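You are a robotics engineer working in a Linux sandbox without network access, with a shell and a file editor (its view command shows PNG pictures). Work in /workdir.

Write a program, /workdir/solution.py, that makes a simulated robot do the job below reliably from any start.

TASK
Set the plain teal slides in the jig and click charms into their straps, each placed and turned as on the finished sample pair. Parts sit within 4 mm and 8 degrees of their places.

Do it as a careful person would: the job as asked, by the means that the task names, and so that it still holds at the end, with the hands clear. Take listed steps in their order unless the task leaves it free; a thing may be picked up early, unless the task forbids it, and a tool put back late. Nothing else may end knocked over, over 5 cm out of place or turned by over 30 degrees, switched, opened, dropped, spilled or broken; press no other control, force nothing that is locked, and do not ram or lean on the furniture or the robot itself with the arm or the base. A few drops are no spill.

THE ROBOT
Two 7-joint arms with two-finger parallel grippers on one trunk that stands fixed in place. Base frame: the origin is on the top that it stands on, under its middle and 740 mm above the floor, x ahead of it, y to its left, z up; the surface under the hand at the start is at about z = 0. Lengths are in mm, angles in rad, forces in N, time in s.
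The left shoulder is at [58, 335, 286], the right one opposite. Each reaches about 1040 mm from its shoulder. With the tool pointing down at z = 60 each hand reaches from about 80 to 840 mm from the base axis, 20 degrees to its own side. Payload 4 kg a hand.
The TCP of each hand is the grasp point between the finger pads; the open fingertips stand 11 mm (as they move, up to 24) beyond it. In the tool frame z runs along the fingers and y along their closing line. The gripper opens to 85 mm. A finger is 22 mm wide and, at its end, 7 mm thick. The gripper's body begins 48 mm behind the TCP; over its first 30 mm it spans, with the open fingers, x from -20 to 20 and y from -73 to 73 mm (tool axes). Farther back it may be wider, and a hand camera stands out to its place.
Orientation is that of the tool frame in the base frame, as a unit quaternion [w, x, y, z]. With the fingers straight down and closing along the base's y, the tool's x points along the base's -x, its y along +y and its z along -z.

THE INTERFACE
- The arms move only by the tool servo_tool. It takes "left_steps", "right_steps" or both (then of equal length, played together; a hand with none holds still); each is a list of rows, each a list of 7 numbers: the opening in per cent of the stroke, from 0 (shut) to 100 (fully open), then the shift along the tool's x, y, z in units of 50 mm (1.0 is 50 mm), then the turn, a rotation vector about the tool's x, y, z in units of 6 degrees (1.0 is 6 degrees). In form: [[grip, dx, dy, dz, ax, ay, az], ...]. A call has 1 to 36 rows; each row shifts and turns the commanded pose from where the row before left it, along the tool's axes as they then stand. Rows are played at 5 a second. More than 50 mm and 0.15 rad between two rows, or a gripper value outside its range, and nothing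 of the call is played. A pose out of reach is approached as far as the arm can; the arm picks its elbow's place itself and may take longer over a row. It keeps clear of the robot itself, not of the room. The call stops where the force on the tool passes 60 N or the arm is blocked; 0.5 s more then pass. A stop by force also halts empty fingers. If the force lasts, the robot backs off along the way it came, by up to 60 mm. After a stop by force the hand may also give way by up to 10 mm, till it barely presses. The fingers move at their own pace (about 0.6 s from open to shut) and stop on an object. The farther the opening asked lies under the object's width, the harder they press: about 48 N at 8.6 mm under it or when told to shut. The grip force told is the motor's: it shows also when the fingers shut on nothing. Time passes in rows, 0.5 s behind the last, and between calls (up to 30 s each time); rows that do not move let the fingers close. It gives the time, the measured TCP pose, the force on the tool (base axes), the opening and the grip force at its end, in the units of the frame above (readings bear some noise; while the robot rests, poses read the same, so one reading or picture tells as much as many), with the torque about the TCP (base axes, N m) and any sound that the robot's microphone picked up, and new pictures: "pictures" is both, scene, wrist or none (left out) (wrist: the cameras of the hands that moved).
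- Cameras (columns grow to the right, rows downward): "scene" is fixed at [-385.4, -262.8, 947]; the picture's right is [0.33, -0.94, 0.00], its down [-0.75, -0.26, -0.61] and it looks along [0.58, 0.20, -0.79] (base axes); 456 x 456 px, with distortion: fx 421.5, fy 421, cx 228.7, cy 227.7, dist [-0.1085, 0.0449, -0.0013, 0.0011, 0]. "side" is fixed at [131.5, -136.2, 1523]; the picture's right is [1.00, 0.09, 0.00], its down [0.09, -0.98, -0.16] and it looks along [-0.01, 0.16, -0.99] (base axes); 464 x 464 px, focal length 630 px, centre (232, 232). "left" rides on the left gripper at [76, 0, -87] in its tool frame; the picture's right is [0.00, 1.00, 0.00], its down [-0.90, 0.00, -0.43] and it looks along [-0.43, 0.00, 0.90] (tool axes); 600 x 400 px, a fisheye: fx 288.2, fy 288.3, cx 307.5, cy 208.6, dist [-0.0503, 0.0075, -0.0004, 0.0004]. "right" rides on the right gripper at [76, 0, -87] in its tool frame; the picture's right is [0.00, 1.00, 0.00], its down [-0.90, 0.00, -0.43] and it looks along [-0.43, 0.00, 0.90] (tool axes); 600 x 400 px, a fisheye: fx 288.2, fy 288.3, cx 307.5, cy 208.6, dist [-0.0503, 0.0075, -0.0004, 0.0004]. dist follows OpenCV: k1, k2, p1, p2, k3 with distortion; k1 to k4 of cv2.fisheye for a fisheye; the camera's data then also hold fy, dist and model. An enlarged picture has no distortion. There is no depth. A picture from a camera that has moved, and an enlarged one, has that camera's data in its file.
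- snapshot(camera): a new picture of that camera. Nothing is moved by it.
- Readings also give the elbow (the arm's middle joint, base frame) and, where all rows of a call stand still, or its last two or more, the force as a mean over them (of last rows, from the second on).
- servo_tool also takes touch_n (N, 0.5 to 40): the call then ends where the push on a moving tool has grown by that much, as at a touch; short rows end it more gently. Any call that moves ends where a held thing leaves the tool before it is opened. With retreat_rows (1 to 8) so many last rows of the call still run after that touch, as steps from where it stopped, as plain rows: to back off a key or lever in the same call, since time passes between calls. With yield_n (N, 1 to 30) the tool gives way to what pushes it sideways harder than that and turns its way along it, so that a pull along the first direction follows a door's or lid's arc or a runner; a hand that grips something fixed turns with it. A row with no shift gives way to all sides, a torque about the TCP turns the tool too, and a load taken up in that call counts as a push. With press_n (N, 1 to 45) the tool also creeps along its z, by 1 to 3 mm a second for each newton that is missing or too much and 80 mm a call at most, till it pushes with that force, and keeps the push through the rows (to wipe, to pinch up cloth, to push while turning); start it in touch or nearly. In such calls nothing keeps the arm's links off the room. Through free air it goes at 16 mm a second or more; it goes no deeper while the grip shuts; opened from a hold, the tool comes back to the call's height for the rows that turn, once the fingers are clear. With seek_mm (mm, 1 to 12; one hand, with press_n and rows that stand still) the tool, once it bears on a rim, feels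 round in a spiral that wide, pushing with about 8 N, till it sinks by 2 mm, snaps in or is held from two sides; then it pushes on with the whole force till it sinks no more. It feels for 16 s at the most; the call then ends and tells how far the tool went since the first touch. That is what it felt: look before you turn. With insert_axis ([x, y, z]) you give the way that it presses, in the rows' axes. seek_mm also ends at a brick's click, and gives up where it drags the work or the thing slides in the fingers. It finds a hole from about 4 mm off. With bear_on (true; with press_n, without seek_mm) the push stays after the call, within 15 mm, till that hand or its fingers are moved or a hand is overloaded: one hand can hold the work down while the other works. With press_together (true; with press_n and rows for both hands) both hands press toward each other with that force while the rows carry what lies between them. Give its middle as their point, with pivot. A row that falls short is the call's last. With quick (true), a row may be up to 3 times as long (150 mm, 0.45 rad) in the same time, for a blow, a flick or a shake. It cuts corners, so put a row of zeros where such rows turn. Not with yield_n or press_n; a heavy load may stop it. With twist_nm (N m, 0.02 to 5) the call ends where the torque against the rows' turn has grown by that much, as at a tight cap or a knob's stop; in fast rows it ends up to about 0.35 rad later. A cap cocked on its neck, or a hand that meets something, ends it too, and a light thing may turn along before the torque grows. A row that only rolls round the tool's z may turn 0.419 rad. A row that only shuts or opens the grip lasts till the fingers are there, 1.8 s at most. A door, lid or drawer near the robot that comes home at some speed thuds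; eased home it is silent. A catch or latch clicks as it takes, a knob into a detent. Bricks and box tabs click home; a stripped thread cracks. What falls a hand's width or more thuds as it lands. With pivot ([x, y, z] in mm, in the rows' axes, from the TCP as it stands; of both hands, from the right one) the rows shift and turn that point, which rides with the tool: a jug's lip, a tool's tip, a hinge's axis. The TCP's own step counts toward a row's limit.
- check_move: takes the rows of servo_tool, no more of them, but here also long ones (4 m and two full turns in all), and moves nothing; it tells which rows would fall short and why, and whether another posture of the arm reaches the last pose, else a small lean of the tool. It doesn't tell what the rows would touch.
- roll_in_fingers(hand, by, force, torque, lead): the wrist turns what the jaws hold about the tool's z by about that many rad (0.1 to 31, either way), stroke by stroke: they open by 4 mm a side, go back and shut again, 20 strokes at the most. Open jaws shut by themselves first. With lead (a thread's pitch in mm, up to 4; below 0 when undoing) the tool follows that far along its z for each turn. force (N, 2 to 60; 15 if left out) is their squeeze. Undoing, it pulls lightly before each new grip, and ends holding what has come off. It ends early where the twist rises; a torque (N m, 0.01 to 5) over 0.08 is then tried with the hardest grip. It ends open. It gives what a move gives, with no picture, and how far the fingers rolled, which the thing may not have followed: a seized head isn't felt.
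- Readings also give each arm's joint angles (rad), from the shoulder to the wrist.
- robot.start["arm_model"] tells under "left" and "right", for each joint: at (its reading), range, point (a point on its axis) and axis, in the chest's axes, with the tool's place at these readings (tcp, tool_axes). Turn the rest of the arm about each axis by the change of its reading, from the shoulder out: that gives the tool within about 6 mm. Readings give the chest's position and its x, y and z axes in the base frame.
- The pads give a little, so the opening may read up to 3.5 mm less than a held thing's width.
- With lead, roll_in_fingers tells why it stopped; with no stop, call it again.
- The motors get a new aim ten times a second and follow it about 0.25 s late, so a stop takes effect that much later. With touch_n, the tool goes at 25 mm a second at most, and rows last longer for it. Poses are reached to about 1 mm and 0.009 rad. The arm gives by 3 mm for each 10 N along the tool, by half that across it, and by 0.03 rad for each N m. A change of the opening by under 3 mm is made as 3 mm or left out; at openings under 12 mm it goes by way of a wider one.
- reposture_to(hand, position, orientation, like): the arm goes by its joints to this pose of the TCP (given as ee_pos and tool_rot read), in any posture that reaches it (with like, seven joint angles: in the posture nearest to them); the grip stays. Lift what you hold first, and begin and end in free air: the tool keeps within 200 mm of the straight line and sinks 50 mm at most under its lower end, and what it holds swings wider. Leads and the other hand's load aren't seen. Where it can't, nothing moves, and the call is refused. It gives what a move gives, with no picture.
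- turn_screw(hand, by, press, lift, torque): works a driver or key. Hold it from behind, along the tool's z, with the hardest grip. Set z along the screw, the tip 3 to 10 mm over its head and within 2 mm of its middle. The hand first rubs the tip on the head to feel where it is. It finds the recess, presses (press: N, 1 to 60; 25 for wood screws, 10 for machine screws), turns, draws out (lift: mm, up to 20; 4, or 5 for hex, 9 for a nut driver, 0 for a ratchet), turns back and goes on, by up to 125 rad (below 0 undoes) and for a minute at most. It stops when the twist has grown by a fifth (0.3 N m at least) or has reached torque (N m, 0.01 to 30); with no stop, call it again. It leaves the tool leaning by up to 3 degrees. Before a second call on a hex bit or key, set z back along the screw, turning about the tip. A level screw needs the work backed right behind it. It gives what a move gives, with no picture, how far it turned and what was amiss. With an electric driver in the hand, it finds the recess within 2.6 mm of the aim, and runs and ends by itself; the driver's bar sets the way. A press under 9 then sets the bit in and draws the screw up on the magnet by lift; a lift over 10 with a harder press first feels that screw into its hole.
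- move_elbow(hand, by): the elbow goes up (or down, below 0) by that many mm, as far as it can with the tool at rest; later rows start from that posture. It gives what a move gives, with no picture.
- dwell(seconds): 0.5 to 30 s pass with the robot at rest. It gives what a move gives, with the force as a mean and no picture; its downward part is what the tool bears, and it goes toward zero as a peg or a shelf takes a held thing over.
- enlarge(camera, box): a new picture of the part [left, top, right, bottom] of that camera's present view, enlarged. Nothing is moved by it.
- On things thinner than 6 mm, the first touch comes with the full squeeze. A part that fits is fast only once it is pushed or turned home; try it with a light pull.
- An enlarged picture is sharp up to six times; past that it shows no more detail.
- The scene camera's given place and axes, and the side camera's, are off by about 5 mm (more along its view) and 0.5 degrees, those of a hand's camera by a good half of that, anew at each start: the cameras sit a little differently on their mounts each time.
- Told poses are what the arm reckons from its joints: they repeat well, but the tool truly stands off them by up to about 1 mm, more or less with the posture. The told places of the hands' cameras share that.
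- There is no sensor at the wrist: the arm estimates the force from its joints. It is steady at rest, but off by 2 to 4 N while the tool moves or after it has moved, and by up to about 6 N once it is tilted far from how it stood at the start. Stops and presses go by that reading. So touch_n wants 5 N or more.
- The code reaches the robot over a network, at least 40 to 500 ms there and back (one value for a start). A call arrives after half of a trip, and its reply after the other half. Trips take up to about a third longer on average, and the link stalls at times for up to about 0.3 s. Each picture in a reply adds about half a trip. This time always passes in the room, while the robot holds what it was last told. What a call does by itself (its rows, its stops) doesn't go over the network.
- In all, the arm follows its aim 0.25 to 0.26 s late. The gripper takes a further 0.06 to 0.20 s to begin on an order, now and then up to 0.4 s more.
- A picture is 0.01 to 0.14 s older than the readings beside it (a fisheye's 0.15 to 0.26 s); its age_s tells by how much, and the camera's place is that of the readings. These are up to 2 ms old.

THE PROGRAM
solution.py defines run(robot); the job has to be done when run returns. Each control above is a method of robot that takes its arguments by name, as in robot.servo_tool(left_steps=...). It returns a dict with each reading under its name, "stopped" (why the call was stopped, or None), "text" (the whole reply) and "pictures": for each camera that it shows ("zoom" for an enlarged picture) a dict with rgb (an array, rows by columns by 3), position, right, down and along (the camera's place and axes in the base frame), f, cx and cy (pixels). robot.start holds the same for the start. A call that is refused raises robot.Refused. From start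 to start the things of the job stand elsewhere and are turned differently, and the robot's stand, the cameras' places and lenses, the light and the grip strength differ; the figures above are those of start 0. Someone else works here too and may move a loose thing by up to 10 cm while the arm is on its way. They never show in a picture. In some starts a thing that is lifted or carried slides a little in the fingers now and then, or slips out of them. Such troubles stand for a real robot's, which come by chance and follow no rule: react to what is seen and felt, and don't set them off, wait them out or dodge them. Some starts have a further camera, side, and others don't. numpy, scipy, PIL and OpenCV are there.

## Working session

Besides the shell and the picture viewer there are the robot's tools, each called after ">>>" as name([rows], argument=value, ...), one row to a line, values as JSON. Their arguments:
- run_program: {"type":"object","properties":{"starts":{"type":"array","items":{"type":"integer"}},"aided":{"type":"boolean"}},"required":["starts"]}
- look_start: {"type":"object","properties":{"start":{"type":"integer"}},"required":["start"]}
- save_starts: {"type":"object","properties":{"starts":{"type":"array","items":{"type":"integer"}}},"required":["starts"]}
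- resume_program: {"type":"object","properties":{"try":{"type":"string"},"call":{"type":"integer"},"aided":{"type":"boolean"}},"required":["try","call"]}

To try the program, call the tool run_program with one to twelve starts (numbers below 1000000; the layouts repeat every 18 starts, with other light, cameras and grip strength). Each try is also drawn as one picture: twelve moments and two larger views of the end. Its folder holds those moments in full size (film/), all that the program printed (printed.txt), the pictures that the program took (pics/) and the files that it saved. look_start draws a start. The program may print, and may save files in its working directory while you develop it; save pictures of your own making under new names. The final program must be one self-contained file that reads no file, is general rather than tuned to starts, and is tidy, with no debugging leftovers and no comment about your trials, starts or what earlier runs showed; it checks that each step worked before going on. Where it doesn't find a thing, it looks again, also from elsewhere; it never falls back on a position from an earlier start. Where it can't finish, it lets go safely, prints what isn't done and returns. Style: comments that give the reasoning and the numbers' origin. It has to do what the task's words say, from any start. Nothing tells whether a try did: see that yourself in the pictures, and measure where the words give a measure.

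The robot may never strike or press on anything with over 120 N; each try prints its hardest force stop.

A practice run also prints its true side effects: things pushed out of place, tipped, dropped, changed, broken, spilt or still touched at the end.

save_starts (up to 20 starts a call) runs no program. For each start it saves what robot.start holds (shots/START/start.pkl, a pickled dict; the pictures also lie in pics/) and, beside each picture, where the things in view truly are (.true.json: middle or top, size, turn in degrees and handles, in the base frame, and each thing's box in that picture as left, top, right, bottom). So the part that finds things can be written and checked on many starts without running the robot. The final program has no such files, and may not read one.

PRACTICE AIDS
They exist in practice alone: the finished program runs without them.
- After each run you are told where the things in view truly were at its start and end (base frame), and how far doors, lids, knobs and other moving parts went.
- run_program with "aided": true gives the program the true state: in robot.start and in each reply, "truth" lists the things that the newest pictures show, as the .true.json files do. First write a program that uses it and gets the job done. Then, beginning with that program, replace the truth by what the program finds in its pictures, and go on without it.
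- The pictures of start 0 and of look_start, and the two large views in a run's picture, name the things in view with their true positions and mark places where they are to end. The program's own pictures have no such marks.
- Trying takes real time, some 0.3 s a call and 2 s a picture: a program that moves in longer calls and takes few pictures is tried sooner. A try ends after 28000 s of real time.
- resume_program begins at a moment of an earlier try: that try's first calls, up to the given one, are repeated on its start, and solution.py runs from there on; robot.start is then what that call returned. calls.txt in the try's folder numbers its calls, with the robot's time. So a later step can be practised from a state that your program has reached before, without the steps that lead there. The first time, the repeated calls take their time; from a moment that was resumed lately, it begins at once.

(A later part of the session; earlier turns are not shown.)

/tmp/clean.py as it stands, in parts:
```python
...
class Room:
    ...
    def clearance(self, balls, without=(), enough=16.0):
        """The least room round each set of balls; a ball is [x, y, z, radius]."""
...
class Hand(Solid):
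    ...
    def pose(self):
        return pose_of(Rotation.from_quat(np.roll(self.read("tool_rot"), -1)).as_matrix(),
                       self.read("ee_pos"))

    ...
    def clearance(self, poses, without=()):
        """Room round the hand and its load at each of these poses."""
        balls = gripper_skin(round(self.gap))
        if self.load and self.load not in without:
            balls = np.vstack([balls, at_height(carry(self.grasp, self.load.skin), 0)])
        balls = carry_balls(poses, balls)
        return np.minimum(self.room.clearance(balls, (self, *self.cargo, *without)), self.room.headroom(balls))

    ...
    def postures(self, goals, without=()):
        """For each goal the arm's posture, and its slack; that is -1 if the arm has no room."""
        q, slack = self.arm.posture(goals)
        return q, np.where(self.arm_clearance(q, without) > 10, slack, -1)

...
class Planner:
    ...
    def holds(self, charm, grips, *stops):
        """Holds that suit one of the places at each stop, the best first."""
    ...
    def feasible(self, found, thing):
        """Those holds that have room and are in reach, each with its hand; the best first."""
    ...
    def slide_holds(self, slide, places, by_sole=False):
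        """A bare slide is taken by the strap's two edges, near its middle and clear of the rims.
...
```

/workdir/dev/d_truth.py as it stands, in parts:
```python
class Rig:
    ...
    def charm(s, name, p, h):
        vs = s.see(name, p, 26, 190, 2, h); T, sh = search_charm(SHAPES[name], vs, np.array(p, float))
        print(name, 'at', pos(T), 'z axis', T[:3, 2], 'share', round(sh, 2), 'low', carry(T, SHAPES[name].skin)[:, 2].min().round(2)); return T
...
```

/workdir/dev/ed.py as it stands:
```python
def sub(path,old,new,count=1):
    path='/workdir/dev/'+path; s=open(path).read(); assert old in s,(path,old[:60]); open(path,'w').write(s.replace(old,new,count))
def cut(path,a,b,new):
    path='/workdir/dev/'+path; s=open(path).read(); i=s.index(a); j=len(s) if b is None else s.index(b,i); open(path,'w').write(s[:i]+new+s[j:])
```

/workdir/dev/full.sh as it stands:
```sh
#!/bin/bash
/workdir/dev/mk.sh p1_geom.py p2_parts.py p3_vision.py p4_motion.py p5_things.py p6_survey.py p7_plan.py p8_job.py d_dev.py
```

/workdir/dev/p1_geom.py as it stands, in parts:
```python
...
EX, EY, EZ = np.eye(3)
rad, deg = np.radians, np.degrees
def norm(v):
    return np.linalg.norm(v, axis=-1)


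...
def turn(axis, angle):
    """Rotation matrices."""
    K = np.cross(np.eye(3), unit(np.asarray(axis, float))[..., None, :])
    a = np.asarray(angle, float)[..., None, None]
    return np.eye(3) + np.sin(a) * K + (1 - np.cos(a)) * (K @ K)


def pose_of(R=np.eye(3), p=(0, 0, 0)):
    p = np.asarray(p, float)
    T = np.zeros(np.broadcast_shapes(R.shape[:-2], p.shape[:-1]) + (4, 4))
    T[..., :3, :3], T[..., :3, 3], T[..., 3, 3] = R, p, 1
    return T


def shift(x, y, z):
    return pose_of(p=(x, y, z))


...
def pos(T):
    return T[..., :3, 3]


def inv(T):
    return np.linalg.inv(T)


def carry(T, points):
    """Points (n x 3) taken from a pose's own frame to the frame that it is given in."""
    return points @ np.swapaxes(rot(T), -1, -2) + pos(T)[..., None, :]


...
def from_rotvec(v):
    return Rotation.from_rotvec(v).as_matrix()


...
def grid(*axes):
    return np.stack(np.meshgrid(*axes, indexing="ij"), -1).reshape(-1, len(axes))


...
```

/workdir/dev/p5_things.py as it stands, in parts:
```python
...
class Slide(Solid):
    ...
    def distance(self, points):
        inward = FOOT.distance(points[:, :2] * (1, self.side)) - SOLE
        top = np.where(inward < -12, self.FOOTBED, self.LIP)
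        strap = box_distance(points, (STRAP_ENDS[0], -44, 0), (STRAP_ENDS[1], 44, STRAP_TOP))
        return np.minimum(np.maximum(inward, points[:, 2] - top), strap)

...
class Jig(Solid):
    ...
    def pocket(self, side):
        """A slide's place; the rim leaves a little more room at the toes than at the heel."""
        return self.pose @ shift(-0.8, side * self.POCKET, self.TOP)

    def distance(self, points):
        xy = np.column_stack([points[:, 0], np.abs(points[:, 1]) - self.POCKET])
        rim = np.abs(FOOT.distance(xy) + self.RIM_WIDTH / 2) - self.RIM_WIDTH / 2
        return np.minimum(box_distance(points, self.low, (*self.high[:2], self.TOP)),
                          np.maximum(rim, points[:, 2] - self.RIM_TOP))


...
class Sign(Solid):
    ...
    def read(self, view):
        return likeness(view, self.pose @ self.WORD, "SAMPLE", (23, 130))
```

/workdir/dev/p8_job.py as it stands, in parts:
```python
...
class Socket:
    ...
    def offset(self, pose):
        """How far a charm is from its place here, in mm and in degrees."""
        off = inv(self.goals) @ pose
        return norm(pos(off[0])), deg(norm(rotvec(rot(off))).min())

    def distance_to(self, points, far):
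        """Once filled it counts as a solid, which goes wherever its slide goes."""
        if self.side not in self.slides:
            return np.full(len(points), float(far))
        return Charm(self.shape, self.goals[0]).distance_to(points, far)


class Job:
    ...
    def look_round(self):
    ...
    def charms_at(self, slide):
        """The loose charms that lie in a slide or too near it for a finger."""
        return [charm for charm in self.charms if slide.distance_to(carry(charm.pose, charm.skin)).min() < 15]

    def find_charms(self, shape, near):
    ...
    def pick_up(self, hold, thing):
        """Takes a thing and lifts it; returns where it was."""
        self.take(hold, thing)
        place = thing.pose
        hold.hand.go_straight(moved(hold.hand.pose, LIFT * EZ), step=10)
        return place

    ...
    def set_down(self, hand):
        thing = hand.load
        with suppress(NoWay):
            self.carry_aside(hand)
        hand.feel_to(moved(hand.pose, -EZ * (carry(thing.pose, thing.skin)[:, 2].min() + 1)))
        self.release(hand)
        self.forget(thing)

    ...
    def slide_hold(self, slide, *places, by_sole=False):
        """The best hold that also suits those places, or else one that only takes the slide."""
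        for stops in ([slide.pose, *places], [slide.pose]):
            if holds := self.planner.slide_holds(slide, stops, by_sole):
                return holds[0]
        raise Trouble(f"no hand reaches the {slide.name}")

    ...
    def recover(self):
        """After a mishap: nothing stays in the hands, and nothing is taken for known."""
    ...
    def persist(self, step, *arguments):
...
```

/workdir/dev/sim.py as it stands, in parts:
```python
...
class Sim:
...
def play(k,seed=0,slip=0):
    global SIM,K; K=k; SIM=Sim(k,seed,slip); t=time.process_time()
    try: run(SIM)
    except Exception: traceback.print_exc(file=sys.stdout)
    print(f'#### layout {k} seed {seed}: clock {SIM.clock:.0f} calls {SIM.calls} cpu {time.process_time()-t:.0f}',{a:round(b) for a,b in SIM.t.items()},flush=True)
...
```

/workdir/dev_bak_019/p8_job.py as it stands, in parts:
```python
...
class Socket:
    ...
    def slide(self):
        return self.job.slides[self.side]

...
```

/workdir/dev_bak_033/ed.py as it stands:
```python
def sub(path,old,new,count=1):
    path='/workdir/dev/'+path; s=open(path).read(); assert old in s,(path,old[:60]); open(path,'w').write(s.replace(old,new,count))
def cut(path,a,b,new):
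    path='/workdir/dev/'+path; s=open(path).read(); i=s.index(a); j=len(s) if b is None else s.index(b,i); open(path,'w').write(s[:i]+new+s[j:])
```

```bash
cd /workdir && cat > /tmp/e3.py <<'E'
exec(open('/workdir/dev/ed.py').read())
sub('p8_job.py','''        """The loose charms that lie in a slide or too near it for a finger."""
        return [charm for charm in self.charms if slide.distance_to(carry(charm.pose, charm.skin)).min() < 15]
''','''        """The loose charms that lie in a slide, or too near it for a finger and its backing."""
        return [charm for charm in self.charms if slide.distance_to(carry(charm.pose, charm.skin)).min() < 20
                and not any(socket.offset(charm.pose)[0] < 3.5 for socket in self.sockets)]
''')
E
python /tmp/e3.py; cat dev/sim2.py dev/sims.sh; cat > dev/sim3.py <<'E'
"""tip_out and take-out on both slides, bare and with charms."""
import sys
src=open('/workdir/dev/sim.py').read().split("if __name__")[0]; exec(src)
def attempt(label,f,*a):
    t,c=SIM.clock,time.process_time()
    try: f(*a); print('##',label,'ok',round(SIM.clock-t),'s, cpu',round(time.process_time()-c))
    except Trouble as e: print('##',label,'FAILED',e); JOB.recover()
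def work(self):
    self.look_round(); sides=sorted(self.slides,key=lambda s:norm(pos(self.slides[s].pose)-pos(self.jig.pose)))
    for s in sides: self.persist(self.seat,s)
    for rnd in range(2):
        for s in sides:
            attempt(f'tip {s} {rnd}',self.tip_out,self.slides[s]); print('   spot',self.last_seen); self.last_seen=None; self.persist(self.seat,s)
            def out(sl):
                h=self.slide_hold(sl); self.pick_up(h,sl); self.set_down(h.hand); print('   put',pos(sl.pose))
            attempt(f'out {s} {rnd}',out,self.slides[s]); attempt(f'seat {s} {rnd}',self.seat,s)
        for k in self.sockets[:]:
            if rnd==0 and k.shape.name!='fish':
                self.sockets.remove(k); self.room.solids.append(k); self.filled[k.side].append(k)
    return []
Job.work=work
play(int(sys.argv[1]))
E
(for k in 0 1 5; do python dev/sim3.py $k; done > /tmp/s3a.txt 2>&1 &) ; for k in 7 12 10; do python dev/sim3.py $k; done > /tmp/s3b.txt 2>&1; sleep 5; grep -hE '##|spot|put|Setback|Error|NOWAY' /tmp/s3a.txt /tmp/s3b.txt | cut -c1-150
```

```text
"""finished slides moved about: python dev/sim2.py layout"""
import sys; k=int(sys.argv[1]); __name__='x'; exec(open('/workdir/dev/sim.py').read())
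K=k; SIM=Sim(k,1,0); rng=np.random.default_rng(k); j=Job(SIM); j.look_round()
for c in j.charms: j.room.solids.remove(c)
j.charms=[]
for s in list(j.sockets): j.sockets.remove(s); j.filled[s.side].append(s); j.room.solids.append(s)
for side,s in j.slides.items(): s.pose=j.pocket(side)
Job.find_tilt=lambda *a:None
for t in range(6):
    SIM.clock=0; SIM.fails=0; side=(1,-1)[t%2]; s=j.slides[side]
    if t<2: s.pose=s.pose@flat_pose(3,1,0,.01)
    else:
        while True:
            p=flat_pose(*(pos(j.jig.pose)[:2]+rng.uniform((-200,-100),(150,400))),0,rng.uniform(-1,1)*(1 if t<4 else 3))
            if j.room.distance(carry(p,s.skin),(s,*s.riders,*j.hands)).min()>15: break
        s.pose=p
    j.seated.clear(); print('trial',t,pos(s.pose),deg(yaw_of(s.pose))); j.persist(j.seat,side); print('SIM result',side in j.seated,round(SIM.clock))
#!/bin/bash
# dev/sims.sh tag seed slip layouts...
t=$1; s=$2; p=$3; shift 3; mkdir -p /tmp/sim
echo "$@" | tr ' ' '\n' | xargs -P 2 -I{} sh -c "python /workdir/dev/sim.py {} $s $p > /tmp/sim/${t}_{}.txt 2>&1"
for k in "$@"; do grep -h "NOWAY\|Setback\|SIM\|Not done\|Error\|####\|relocate" /tmp/sim/${t}_$k.txt | cut -c1-220 | uniq -c | sed 's/^ *1 //'; done
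## tip -1 0 FAILED there is no free place for the right slide
   spot [500. 360.  -0.]
   put [500. 360.  -1.]
## out -1 0 ok 25 s, cpu 1
## seat -1 0 ok 34 s, cpu 2
## tip 1 0 FAILED there is no free place for the left slide
   spot [308.  98.  -0.]
   put [308.  98.  -1.]
## out 1 0 ok 22 s, cpu 1
## seat 1 0 ok 7 s, cpu 0
## tip -1 1 FAILED there is no free place for the right slide
   spot [308.  -8.  -0.]
   put [308.  -8.  -1.]
## out -1 1 ok 21 s, cpu 1
## seat -1 1 ok 8 s, cpu 1
## tip 1 1 FAILED there is no free place for the left slide
   spot [308.  98.  -0.]
   put [308.  98.  -1.]
## out 1 1 ok 21 s, cpu 1
## seat 1 1 ok 9 s, cpu 0
#### layout 0 seed 0: clock 534 calls 287 cpu 45 {'check': 24, 'servo': 466, 'elbow': 16, 'look': 28}
## tip -1 0 FAILED there is no free place for the right slide
   spot [308. 192.  -0.]
   put [308. 192.  -1.]
## out -1 0 ok 22 s, cpu 1
## seat -1 0 ok 7 s, cpu 0
## tip 1 0 FAILED there is no free place for the left slide
   spot [308. 298.  -0.]
   put [308. 298.  -1.]
## out 1 0 ok 28 s, cpu 1
## seat 1 0 ok 15 s, cpu 1
## tip -1 1 FAILED there is no free place for the right slide
   spot [308. 192.  -0.]
   put [308. 192.  -1.]
## out -1 1 ok 22 s, cpu 1
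## seat -1 1 ok 8 s, cpu 0
## tip 1 1 FAILED there is no free place for the left slide
   spot [308. 298.  -0.]
   put [308. 298.  -1.]
## out 1 1 ok 30 s, cpu 1
## seat 1 1 ok 15 s, cpu 1
#### layout 1 seed 0: clock 490 calls 259 cpu 39 {'check': 24, 'servo': 434, 'look': 26, 'elbow': 6}
## tip -1 0 FAILED there is no free place for the right slide
   spot [500. 210.  -0.]
   put [500. 210.  -1.]
## out -1 0 ok 24 s, cpu 1
## seat -1 0 ok 33 s, cpu 2
## tip 1 0 ok 51 s, cpu 2
   spot [423.63 193.63   0.  ]
   put [500. 210.  -1.]
## out 1 0 ok 27 s, cpu 1
## seat 1 0 ok 33 s, cpu 1
## tip -1 1 FAILED there is no free place for the right slide
   spot [500. 210.  -0.]
   put [500. 210.  -1.]
## out -1 1 ok 24 s, cpu 1
## seat -1 1 ok 35 s, cpu 1
## tip 1 1 ok 50 s, cpu 3
   spot [423.63 193.63   0.  ]
   put [500. 210.  -1.]
## out 1 1 ok 23 s, cpu 1
## seat 1 1 ok 34 s, cpu 1
#### layout 5 seed 0: clock 712 calls 389 cpu 43 {'check': 32, 'servo': 618, 'look': 30, 'elbow': 32}
## tip -1 0 FAILED there is no free place for the right slide
   spot [308. 192.  -0.]
   put [308. 192.  -1.]
## out -1 0 ok 22 s, cpu 1
## seat -1 0 ok 7 s, cpu 0
## tip 1 0 FAILED there is no free place for the left slide
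   spot [308. 298.  -0.]
   put [308. 298.  -1.]
## out 1 0 ok 28 s, cpu 1
## seat 1 0 ok 14 s, cpu 1
## tip -1 1 FAILED there is no free place for the right slide
   spot [308. 192.  -0.]
   put [308. 192.  -1.]
## out -1 1 ok 21 s, cpu 1
## seat -1 1 ok 8 s, cpu 0
## tip 1 1 FAILED there is no free place for the left slide
   spot [308. 298.  -0.]
   put [308. 298.  -1.]
## out 1 1 ok 29 s, cpu 1
## seat 1 1 ok 14 s, cpu 1
#### layout 7 seed 0: clock 491 calls 262 cpu 41 {'check': 24, 'servo': 432, 'look': 26, 'elbow': 9}
## tip -1 0 FAILED there is no free place for the right slide
   spot [470. 150.  -0.]
   put [470. 150.  -1.]
## out -1 0 ok 24 s, cpu 1
## seat -1 0 ok 37 s, cpu 2
## tip 1 0 FAILED there is no free place for the left slide
   spot [470. 150.  -0.]
   put [470. 150.  -1.]
## out 1 0 ok 23 s, cpu 1
## seat 1 0 ok 35 s, cpu 1
## tip -1 1 FAILED there is no free place for the right slide
   spot [470. 150.  -0.]
   put [470. 150.  -1.]
## out -1 1 ok 24 s, cpu 1
## seat -1 1 ok 37 s, cpu 1
## tip 1 1 FAILED there is no free place for the left slide
   spot [470. 150.  -0.]
   put [470. 150.  -1.]
## out 1 1 ok 23 s, cpu 1
## seat 1 1 ok 36 s, cpu 1
#### layout 12 seed 0: clock 759 calls 399 cpu 49 {'check': 31, 'servo': 674, 'look': 33, 'elbow': 20}
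## tip -1 0 FAILED there is no free place for the right slide
   spot [500. 270.  -0.]
   put [500. 270.  -1.]
## out -1 0 ok 24 s, cpu 1
## seat -1 0 ok 33 s, cpu 2
## tip 1 0 ok 52 s, cpu 2
   spot [423.63 223.63   0.  ]
   put [500. 270.  -1.]
## out 1 0 ok 27 s, cpu 1
## seat 1 0 ok 33 s, cpu 1
## tip -1 1 FAILED there is no free place for the right slide
   spot [500. 270.  -0.]
   put [500. 270.  -1.]
## out -1 1 ok 24 s, cpu 1
## seat -1 1 ok 36 s, cpu 2
## tip 1 1 ok 51 s, cpu 3
   spot [423.63 223.63   0.  ]
   put [500. 270.  -1.]
## out 1 1 ok 23 s, cpu 1
## seat 1 1 ok 35 s, cpu 1
#### layout 10 seed 0: clock 732 calls 387 cpu 44 {'check': 30, 'servo': 618, 'elbow': 44, 'reposture': 10, 'look': 30}
```

```bash
cd /workdir && cat > /tmp/d1.py <<'E'
import sys
src=open('/workdir/dev/sim.py').read().split("if __name__")[0]; exec(src)
QUIET=True
K=int(sys.argv[1]); SIM=Sim(K,0,0); j=Job(SIM); j.look_round()
print('fence',j.room.fence,'found',j.room.found,'J',SIM.J)
for side,s in j.slides.items(): s.pose=j.pocket(side)
for side in (1,-1):
    s=j.slides[side]; holds=j.planner.slide_holds(s,[s.pose],True); print(side,[(h.hand.name,round(h.score,2),h.pose[:3,2].round(2),h.pose[:3,0].round(1)) for h in holds[:3]])
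    for hold in [next(h for h in holds if h.hand is hd) for hd in j.hands if any(h.hand is hd for h in holds)]:
        hand=hold.hand; hand.load=s; hand.grasp=inv(hold.pose); toe=shift(108,0,0); motion=toe @ pose_of(turn(EY, rad([0, 35, 70, 105]))) @ inv(toe)
        SIM.gap[hand.name]=50; j.link.state[hand.name+'_finger_gap']=50
        print(hand.name)
        for y in range(660,-100,-60):
            row=''
            for x in range(140,600,30):
                poses=pose_of(turn(EZ,np.arange(8)*np.pi/4),(x,y,22)); tools=poses[:,None]@motion@inv(hand.grasp)
                q,sl=hand.postures(np.concatenate(tools),j.hands); a=(sl.reshape(8,-1)>.1).all(1); b=(hand.clearance(tools,j.hands)>12).all(1)
                r=j.room.distance(np.array([[x,y,0.]]),(s,*j.hands),200.)[0]-110
                row+=' %d%d%d%s'%(a.sum(),b.sum(),(a&b).sum(),'*' if r>20 else ' ')
            print('%4d'%y,row)
        hand.load=None
E
python /tmp/d1.py 0; python /tmp/d1.py 7
```

```text
fence [[-300.   -559.36]
 [ 753.    632.14]] found [[ -12.38 -367.77]
 [ 753.    632.14]] J [310.  45.   0.]
1 [('right', np.float64(-0.11), array([ 0.,  0., -1.]), array([1., 0., 0.])), ('right', np.float64(-0.17), array([ 0.,  0., -1.]), array([-1.,  0.,  0.])), ('right', np.float64(-0.2), array([ 0.  , -0.14, -0.99]), array([ 1.,  0., -0.]))]
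left
 660  000* 000* 000* 000* 000* 000* 000* 000* 000* 000* 000* 000* 000* 000* 000* 000*
 600  000* 000* 000* 000* 000* 000* 000* 000* 000* 000* 000* 000* 000* 000* 000* 000*
 540  010* 010* 010* 010* 010* 010* 010* 000* 000* 000* 000* 000* 000* 000* 000* 000*
 480  020  020* 020* 030* 030* 030* 030* 020* 020* 040* 040* 020* 020* 020* 020* 020*
 420  000  000  010  010* 010* 010* 010* 010* 010* 020* 020* 020* 020* 020* 020* 020*
 360  000  000  000  010  010* 010* 020* 010* 000* 000* 000* 000* 000* 010* 010* 010*
 300  000  000  010  020  020* 030* 030* 020* 020* 020* 010* 010* 010* 020* 020* 020*
 240  010  020  020  020  020  020  020  010  010  010  010  010  010  010  010  010 
 180  010  010  000  000  000  000  000  000  000  000  000  000  000  000  000  000 
 120  010  000  000  000  000  000  000  000  000  000  000  000  000  000  000  000 
  60  000  000  000  000  000  000  000  000  000  000  000  000  000  000  000  000 
   0  000  000  000  000  000  000  000  000  000  000  000  000  000  000  000  000 
 -60  000  000  000  000  000  000  000  000  000  000  000  000  000  000  000  000 
right
 660  000* 000* 000* 000* 000* 000* 000* 000* 000* 000* 000* 000* 000* 000* 000* 000*
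 600  000* 000* 000* 000* 000* 000* 000* 000* 000* 000* 000* 000* 000* 000* 000* 000*
 540  010* 010* 010* 010* 010* 010* 010* 000* 000* 010* 010* 010* 010* 010* 010* 010*
 480  020  020* 030* 030* 030* 030* 030* 020* 030* 040* 030* 030* 030* 020* 020* 020*
 420  000  010  030  030* 030* 010* 010* 010* 010* 020* 020* 020* 030* 020* 020* 020*
 360  000  000  010  020  020* 010* 020* 010* 010* 010* 010* 010* 010* 020* 020* 020*
 300  000  000  000  030  020* 020* 030* 020* 020* 030* 020* 020* 010* 020* 020* 020*
 240  000  010  020  020  020  020  020  010  110  010  010  010  020  010  010  010 
 180  020  110  000  000  000  000  000  000  100  000  100  100  000  000  000  000 
 120  110  100  000  000  000  000  000  000  000  000  000  000  000  000  000  000 
  60  100  100  000  000  000  000  000  000  000  000  000  000  000  000  000  000 
   0  000  000  000  000  000  000  000  000  000  000  000  000  000  000  000  000 
 -60  000  000  000  000  000  000  000  000  000  000  000  000  000  000  000  000 
-1 [('left', np.float64(-0.06), array([ 0.,  0., -1.]), array([1., 0., 0.])), ('left', np.float64(-0.08), array([ 0.,  0., -1.]), array([-1.,  0.,  0.])), ('right', np.float64(-0.12), array([ 0.,  0., -1.]), array([1., 0., 0.]))]
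left
 660  000* 000* 000* 000* 000* 000* 000* 000* 000* 000* 000* 000* 000* 000* 000* 000*
 600  000* 000* 000* 000* 000* 000* 000* 000* 000* 000* 000* 000* 000* 000* 000* 000*
 540  010* 010* 010* 010* 010* 010* 010* 000* 000* 010* 010* 010* 010* 010* 010* 010*
 480  020  020* 030* 030* 020* 020* 020* 010* 020* 030* 030* 030* 030* 020* 020* 020*
 420  000  000  020  020* 020* 010* 010* 010* 010* 020* 010* 010* 030* 010* 010* 010*
 360  000  000  000  010  020* 010* 020* 010* 000* 000* 000* 000* 000* 010* 010* 010*
 300  000  000  000  020  020* 020* 030* 020* 020* 020* 010* 010* 110* 020* 020* 020*
 240  000  010  020  020  020  020  010  000  010  010  110  110  120  110  110  120 
 180  020  010  000  000  000  000  000  000  000  000  000  000  000  000  000  000 
 120  010  000  000  000  000  000  000  000  000  000  000  000  000  000  000  000 
  60  000  000  000  000  000  000  000  000  100  100  100  100  100  000  000  000 
   0  100  100  000  000  000  000  000  100  100  100  100  100  100  100  100  100 
 -60  100  100  000  000  000  000  000  100  000  100  100  100  100  100  100  100 
right
 660  000* 000* 000* 000* 000* 000* 000* 000* 000* 000* 000* 000* 000* 000* 000* 000*
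 600  000* 000* 000* 000* 000* 000* 000* 000* 000* 000* 000* 000* 000* 000* 000* 000*
 540  010* 010* 010* 010* 010* 010* 010* 000* 000* 010* 010* 010* 010* 010* 010* 010*
 480  020  020* 030* 030* 020* 020* 020* 010* 020* 030* 030* 030* 030* 020* 020* 020*
 420  000  000  020  020* 020* 010* 010* 010* 010* 020* 010* 010* 030* 010* 010* 010*
 360  000  000  000  010  020* 010* 020* 010* 000* 000* 000* 000* 000* 010* 010* 010*
 300  000  000  000  020  020* 020* 030* 020* 020* 020* 010* 010* 010* 020* 020* 020*
 240  000  010  020  020  020  020  010  000  110  010  010  010  020  010  010  020 
 180  120  110  000  000  000  000  000  000  000  100  100  100  000  000  000  000 
 120  110  100  000  000  000  000  000  000  000  000  000  000  000  000  000  000 
  60  100  100  000  000  000  000  000  000  000  000  000  000  000  000  000  000 
   0  000  000  000  000  000  000  000  000  000  000  000  000  000  000  000  000 
 -60  000  000  000  000  000  000  000  000  000  000  000  000  000  000  000  000 
fence [[-300.   -480.  ]
 [ 753.    840.19]] found [[ -55.95 -190.31]
 [ 753.    840.19]] J [310. 245.   0.]
1 [('right', np.float64(-0.06), array([ 0.,  0., -1.]), array([-1.,  0.,  0.])), ('right', np.float64(-0.12), array([ 0.,  0., -1.]), array([1., 0., 0.])), ('right', np.float64(-0.14), array([ 0.  ,  0.14, -0.99]), array([-1.,  0.,  0.]))]
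left
 660  020* 020* 030* 030* 030* 030* 030* 010* 030* 030* 030* 020* 020* 020* 020* 020*
 600  020* 020* 020* 010* 010* 010* 010* 000* 010* 010* 020* 020* 020* 020* 020* 020*
 540  020* 020* 030* 020* 020* 020* 020* 010* 020* 020* 020* 020* 020* 020* 020* 020*
 480  010  010  020  020  030  030  030  020  030  030  030  020  020  020  020  020 
 420  000  000  000  010  000  010  010  000  000  010  010  010  010  010  010  010 
 360  000  000  000  000  000  000  000  000  000  000  000  000  000  000  000  000 
 300  000  000  000  000  000  000  000  000  000  000  000  000  000  000  000  000 
 240  000  000  000  000  000  000  000  000  000  000  000  000  000  000  000  000 
 180  000  000  000  000  000  000  000  000  000  000  000  000  000  000  000  000 
 120  000  000  000  000  000  000  000  000  000  000  000  000  000  000  000  000 
  60  000  000  000  000  000  000  000  000  000  000  000  000  000  000  000  000 
   0  000  000  000  000  000  000  000  000  000  000  000  000  000  000  000  000 
 -60  000  000  000  000  000  000  000  000  000  000  000  000  000  000  000  000 
right
 660  020* 030* 030* 030* 030* 030* 030* 020* 030* 040* 030* 030* 030* 030* 020* 020*
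 600  020* 020* 030* 030* 030* 010* 010* 000* 010* 010* 030* 030* 030* 030* 020* 020*
 540  020* 020* 030* 030* 030* 010* 010* 000* 010* 010* 030* 030* 030* 030* 010* 010*
 480  010  010  010  020  020  030  030  020  040  040  030  030  030  020  020  020 
 420  000  000  000  010  010  010  010  000  000  000  000  000  010  010  010  010 
 360  000  000  000  000  000  000  000  000  000  000  000  000  000  000  000  000 
 300  000  000  000  000  000  000  000  000  000  000  000  000  000  000  000  000 
 240  000  000  000  000  000  000  000  000  000  000  000  000  000  000  000  000 
 180  000  000  000  000  000  000  000  000  000  000  000  000  000  000  000  000 
 120  000  000  000  000  000  000  000  000  000  000  000  000  000  100  100  000 
  60  000  000  000  000  000  000  000  000  000  000  000  000  000  000  000  000 
   0  000  000  000  000  000  000  000  000  000  000  000  000  000  000  000  000 
 -60  000  000  000  000  000  000  000  000  000  000  000  000  000  000  000  000 
-1 [('right', np.float64(-0.04), array([ 0.,  0., -1.]), array([-1.,  0.,  0.])), ('right', np.float64(-0.1), array([ 0.,  0., -1.]), array([1., 0., 0.])), ('right', np.float64(-0.14), array([ 0.  ,  0.14, -0.99]), array([-1.,  0.,  0.]))]
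left
 660  010* 010* 020* 020* 020* 020* 020* 000* 020* 020* 020* 020* 020* 020* 020* 020*
 600  010* 010* 010* 010* 010* 010* 010* 000* 010* 010* 020* 020* 010* 010* 010* 010*
 540  020* 020* 020* 030* 030* 020* 020* 010* 020* 020* 020* 010* 010* 010* 010* 010*
 480  010  010  020  020  030  030  030  020  030  030  020  020  020  020  020  020 
 420  000  000  000  010  000  010  010  000  000  020  010  010  010  010  010  010 
 360  000  000  000  000  000  000  000  000  000  000  000  000  000  000  000  000 
 300  000  000  000  000  000  000  000  000  000  000  000  000  000  000  000  000 
 240  000  000  000  000  000  000  000  000  000  000  000  000  000  000  000  000 
 180  000  000  000  000  000  000  000  000  000  000  000  000  000  000  000  000 
 120  000  000  000  000  000  000  000  000  000  000  000  000  000  000  000  000 
  60  000  000  000  000  000  000  000  000  000  000  000  000  000  000  000  000 
   0  000  000  000  000  000  000  000  000  000  000  000  000  000  000  000  000 
 -60  000  000  000  000  000  000  000  000  000  000  000  000  000  000  000  000 
right
 660  020* 030* 030* 030* 030* 020* 020* 010* 020* 030* 030* 030* 030* 030* 020* 020*
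 600  010* 020* 030* 030* 030* 010* 010* 000* 010* 020* 030* 030* 030* 030* 010* 010*
 540  010* 010* 020* 030* 030* 010* 010* 000* 010* 020* 030* 030* 020* 020* 010* 010*
 480  010  010  010  020  020  030  030  020  030  030  020  020  020  020  020  020 
 420  000  000  000  010  010  010  010  000  000  010  000  000  010  010  010  010 
 360  000  000  000  000  000  000  000  000  000  000  000  000  000  000  000  000 
 300  000  000  000  000  000  000  000  000  000  000  000  000  000  000  000  000 
 240  000  000  000  000  000  000  000  000  000  000  000  000  000  000  000  000 
 180  000  000  000  000  000  000  000  000  000  000  000  000  000  000  000  000 
 120  000  000  000  000  000  000  000  000  000  000  000  000  000  100  100  000 
  60  000  000  000  000  000  000  000  000  000  000  000  000  000  000  000  000 
   0  000  000  000  000  000  000  000  000  000  000  000  000  000  000  000  000 
 -60  000  000  000  000  000  000  000  000  000  000  000  000  000  000  000  000 
```

```bash
cd /workdir && cat > /tmp/d1.py <<'E'
import sys
src=open('/workdir/dev/sim.py').read().split("if __name__")[0]; exec(src)
QUIET=True
K=int(sys.argv[1]); SIM=Sim(K,0,0); j=Job(SIM); j.look_round()
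print('J',SIM.J)
for side,s in j.slides.items(): s.pose=j.pocket(side)
for k in j.sockets: j.filled[k.side].append(k); j.room.solids.append(k)
for side in (1,-1):
  s=j.slides[side]
  for lean in (-60,-50,-40,-30,-20):
    leans = from_rotvec(rad(grid((0, -8, 8), [lean], [0])))
    grips=(pose_of(leans @ DOWN, (-45,side,29))[:, None] @ FLIPS).reshape(-1, 4, 4)
    holds=j.planner.feasible([Hold(0,None,g,70,30,[s.pose]) for g in grips],s); out=[]
    for hold in [next(h for h in holds if h.hand is hd) for hd in j.hands if any(h.hand is hd for h in holds)]:
        hand=hold.hand; hand.load=s; hand.grasp=inv(hold.pose); toe=shift(108,0,0); motion=toe @ pose_of(turn(EY, rad([30, 65, 100]))) @ inv(toe)
        j.link.state[hand.name+'_finger_gap']=50; n=0;m=0
        for y in range(660,-660,-60):
            for x in range(140,600,60):
                if j.room.distance(np.array([[x,y,0.]]),(s,*j.hands),200.)[0]<130: continue
                poses=pose_of(turn(EZ,np.arange(8)*np.pi/4),(x,y,22)); tools=poses[:,None]@motion@inv(hand.grasp)
                b=(hand.clearance(tools,j.hands)>12).all(1)
                if not b.any(): continue
                q,sl=hand.postures(np.concatenate(tools),j.hands); a=(sl.reshape(8,-1)>.1).all(1); m+=1; n+=(a&b).any()
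        out.append((hand.name,'cam',int(np.sign(hold.pose[0,0])),int(n),m)); hand.load=None
    print(side,lean,out)
E
(python /tmp/d1.py 0; python /tmp/d1.py 7; python /tmp/d1.py 2) > /tmp/o1 & (python /tmp/d1.py 12;python /tmp/d1.py 13; python /tmp/d1.py 10) > /tmp/o2; wait; cat /tmp/o1 /tmp/o2
```

```text
J [310.  45.   0.]
1 -60 []
1 -50 []
1 -40 [('right', 'cam', 1, 0, 29)]
1 -30 [('left', 'cam', -1, 16, 29), ('right', 'cam', 1, 1, 32)]
1 -20 [('left', 'cam', -1, 15, 31), ('right', 'cam', 1, 3, 33)]
-1 -60 []
-1 -50 []
-1 -40 [('left', 'cam', 1, 21, 31)]
-1 -30 [('left', 'cam', -1, 16, 29), ('right', 'cam', 1, 1, 32)]
-1 -20 [('left', 'cam', -1, 15, 31), ('right', 'cam', 1, 2, 33)]
J [310. 245.   0.]
1 -60 []
1 -50 []
1 -40 []
1 -30 []
1 -20 []
-1 -60 []
-1 -50 [('right', 'cam', -1, 0, 24)]
-1 -40 [('right', 'cam', -1, 0, 24)]
-1 -30 [('right', 'cam', -1, 0, 24)]
-1 -20 [('right', 'cam', -1, 0, 24)]
J [310. 145.   0.]
1 -60 []
1 -50 [('right', 'cam', -1, 0, 26)]
1 -40 [('right', 'cam', -1, 0, 27)]
1 -30 [('right', 'cam', -1, 0, 28)]
1 -20 [('right', 'cam', -1, 0, 28)]
-1 -60 []
-1 -50 []
-1 -40 [('right', 'cam', -1, 0, 27)]
-1 -30 [('left', 'cam', -1, 17, 25), ('right', 'cam', -1, 0, 24)]
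-1 -20 [('left', 'cam', -1, 15, 27), ('right', 'cam', -1, 0, 29)]
J [ 260. -155.    0.]
1 -60 []
1 -50 []
1 -40 []
1 -30 [('left', 'cam', -1, 5, 13), ('right', 'cam', -1, 9, 14)]
1 -20 [('left', 'cam', -1, 9, 14), ('right', 'cam', -1, 8, 14)]
-1 -60 []
-1 -50 []
-1 -40 [('left', 'cam', -1, 5, 12)]
-1 -30 [('left', 'cam', -1, 8, 14)]
-1 -20 [('left', 'cam', -1, 8, 14)]
J [260.  -5.   0.]
1 -60 []
1 -50 []
1 -40 []
1 -30 [('right', 'cam', -1, 2, 12)]
1 -20 [('left', 'cam', 1, 7, 12), ('right', 'cam', -1, 6, 12)]
-1 -60 []
-1 -50 []
-1 -40 []
-1 -30 [('left', 'cam', 1, 8, 12), ('right', 'cam', -1, 2, 12)]
-1 -20 [('left', 'cam', 1, 6, 12), ('right', 'cam', -1, 6, 12)]
J [310. -55.   0.]
1 -60 []
1 -50 []
1 -40 []
1 -30 [('left', 'cam', -1, 13, 18), ('right', 'cam', -1, 7, 18)]
1 -20 [('left', 'cam', 1, 10, 18), ('right', 'cam', 1, 7, 18)]
-1 -60 []
-1 -50 []
-1 -40 [('left', 'cam', -1, 10, 15)]
-1 -30 [('left', 'cam', 1, 12, 18)]
-1 -20 [('left', 'cam', 1, 10, 18), ('right', 'cam', -1, 12, 18)]
```

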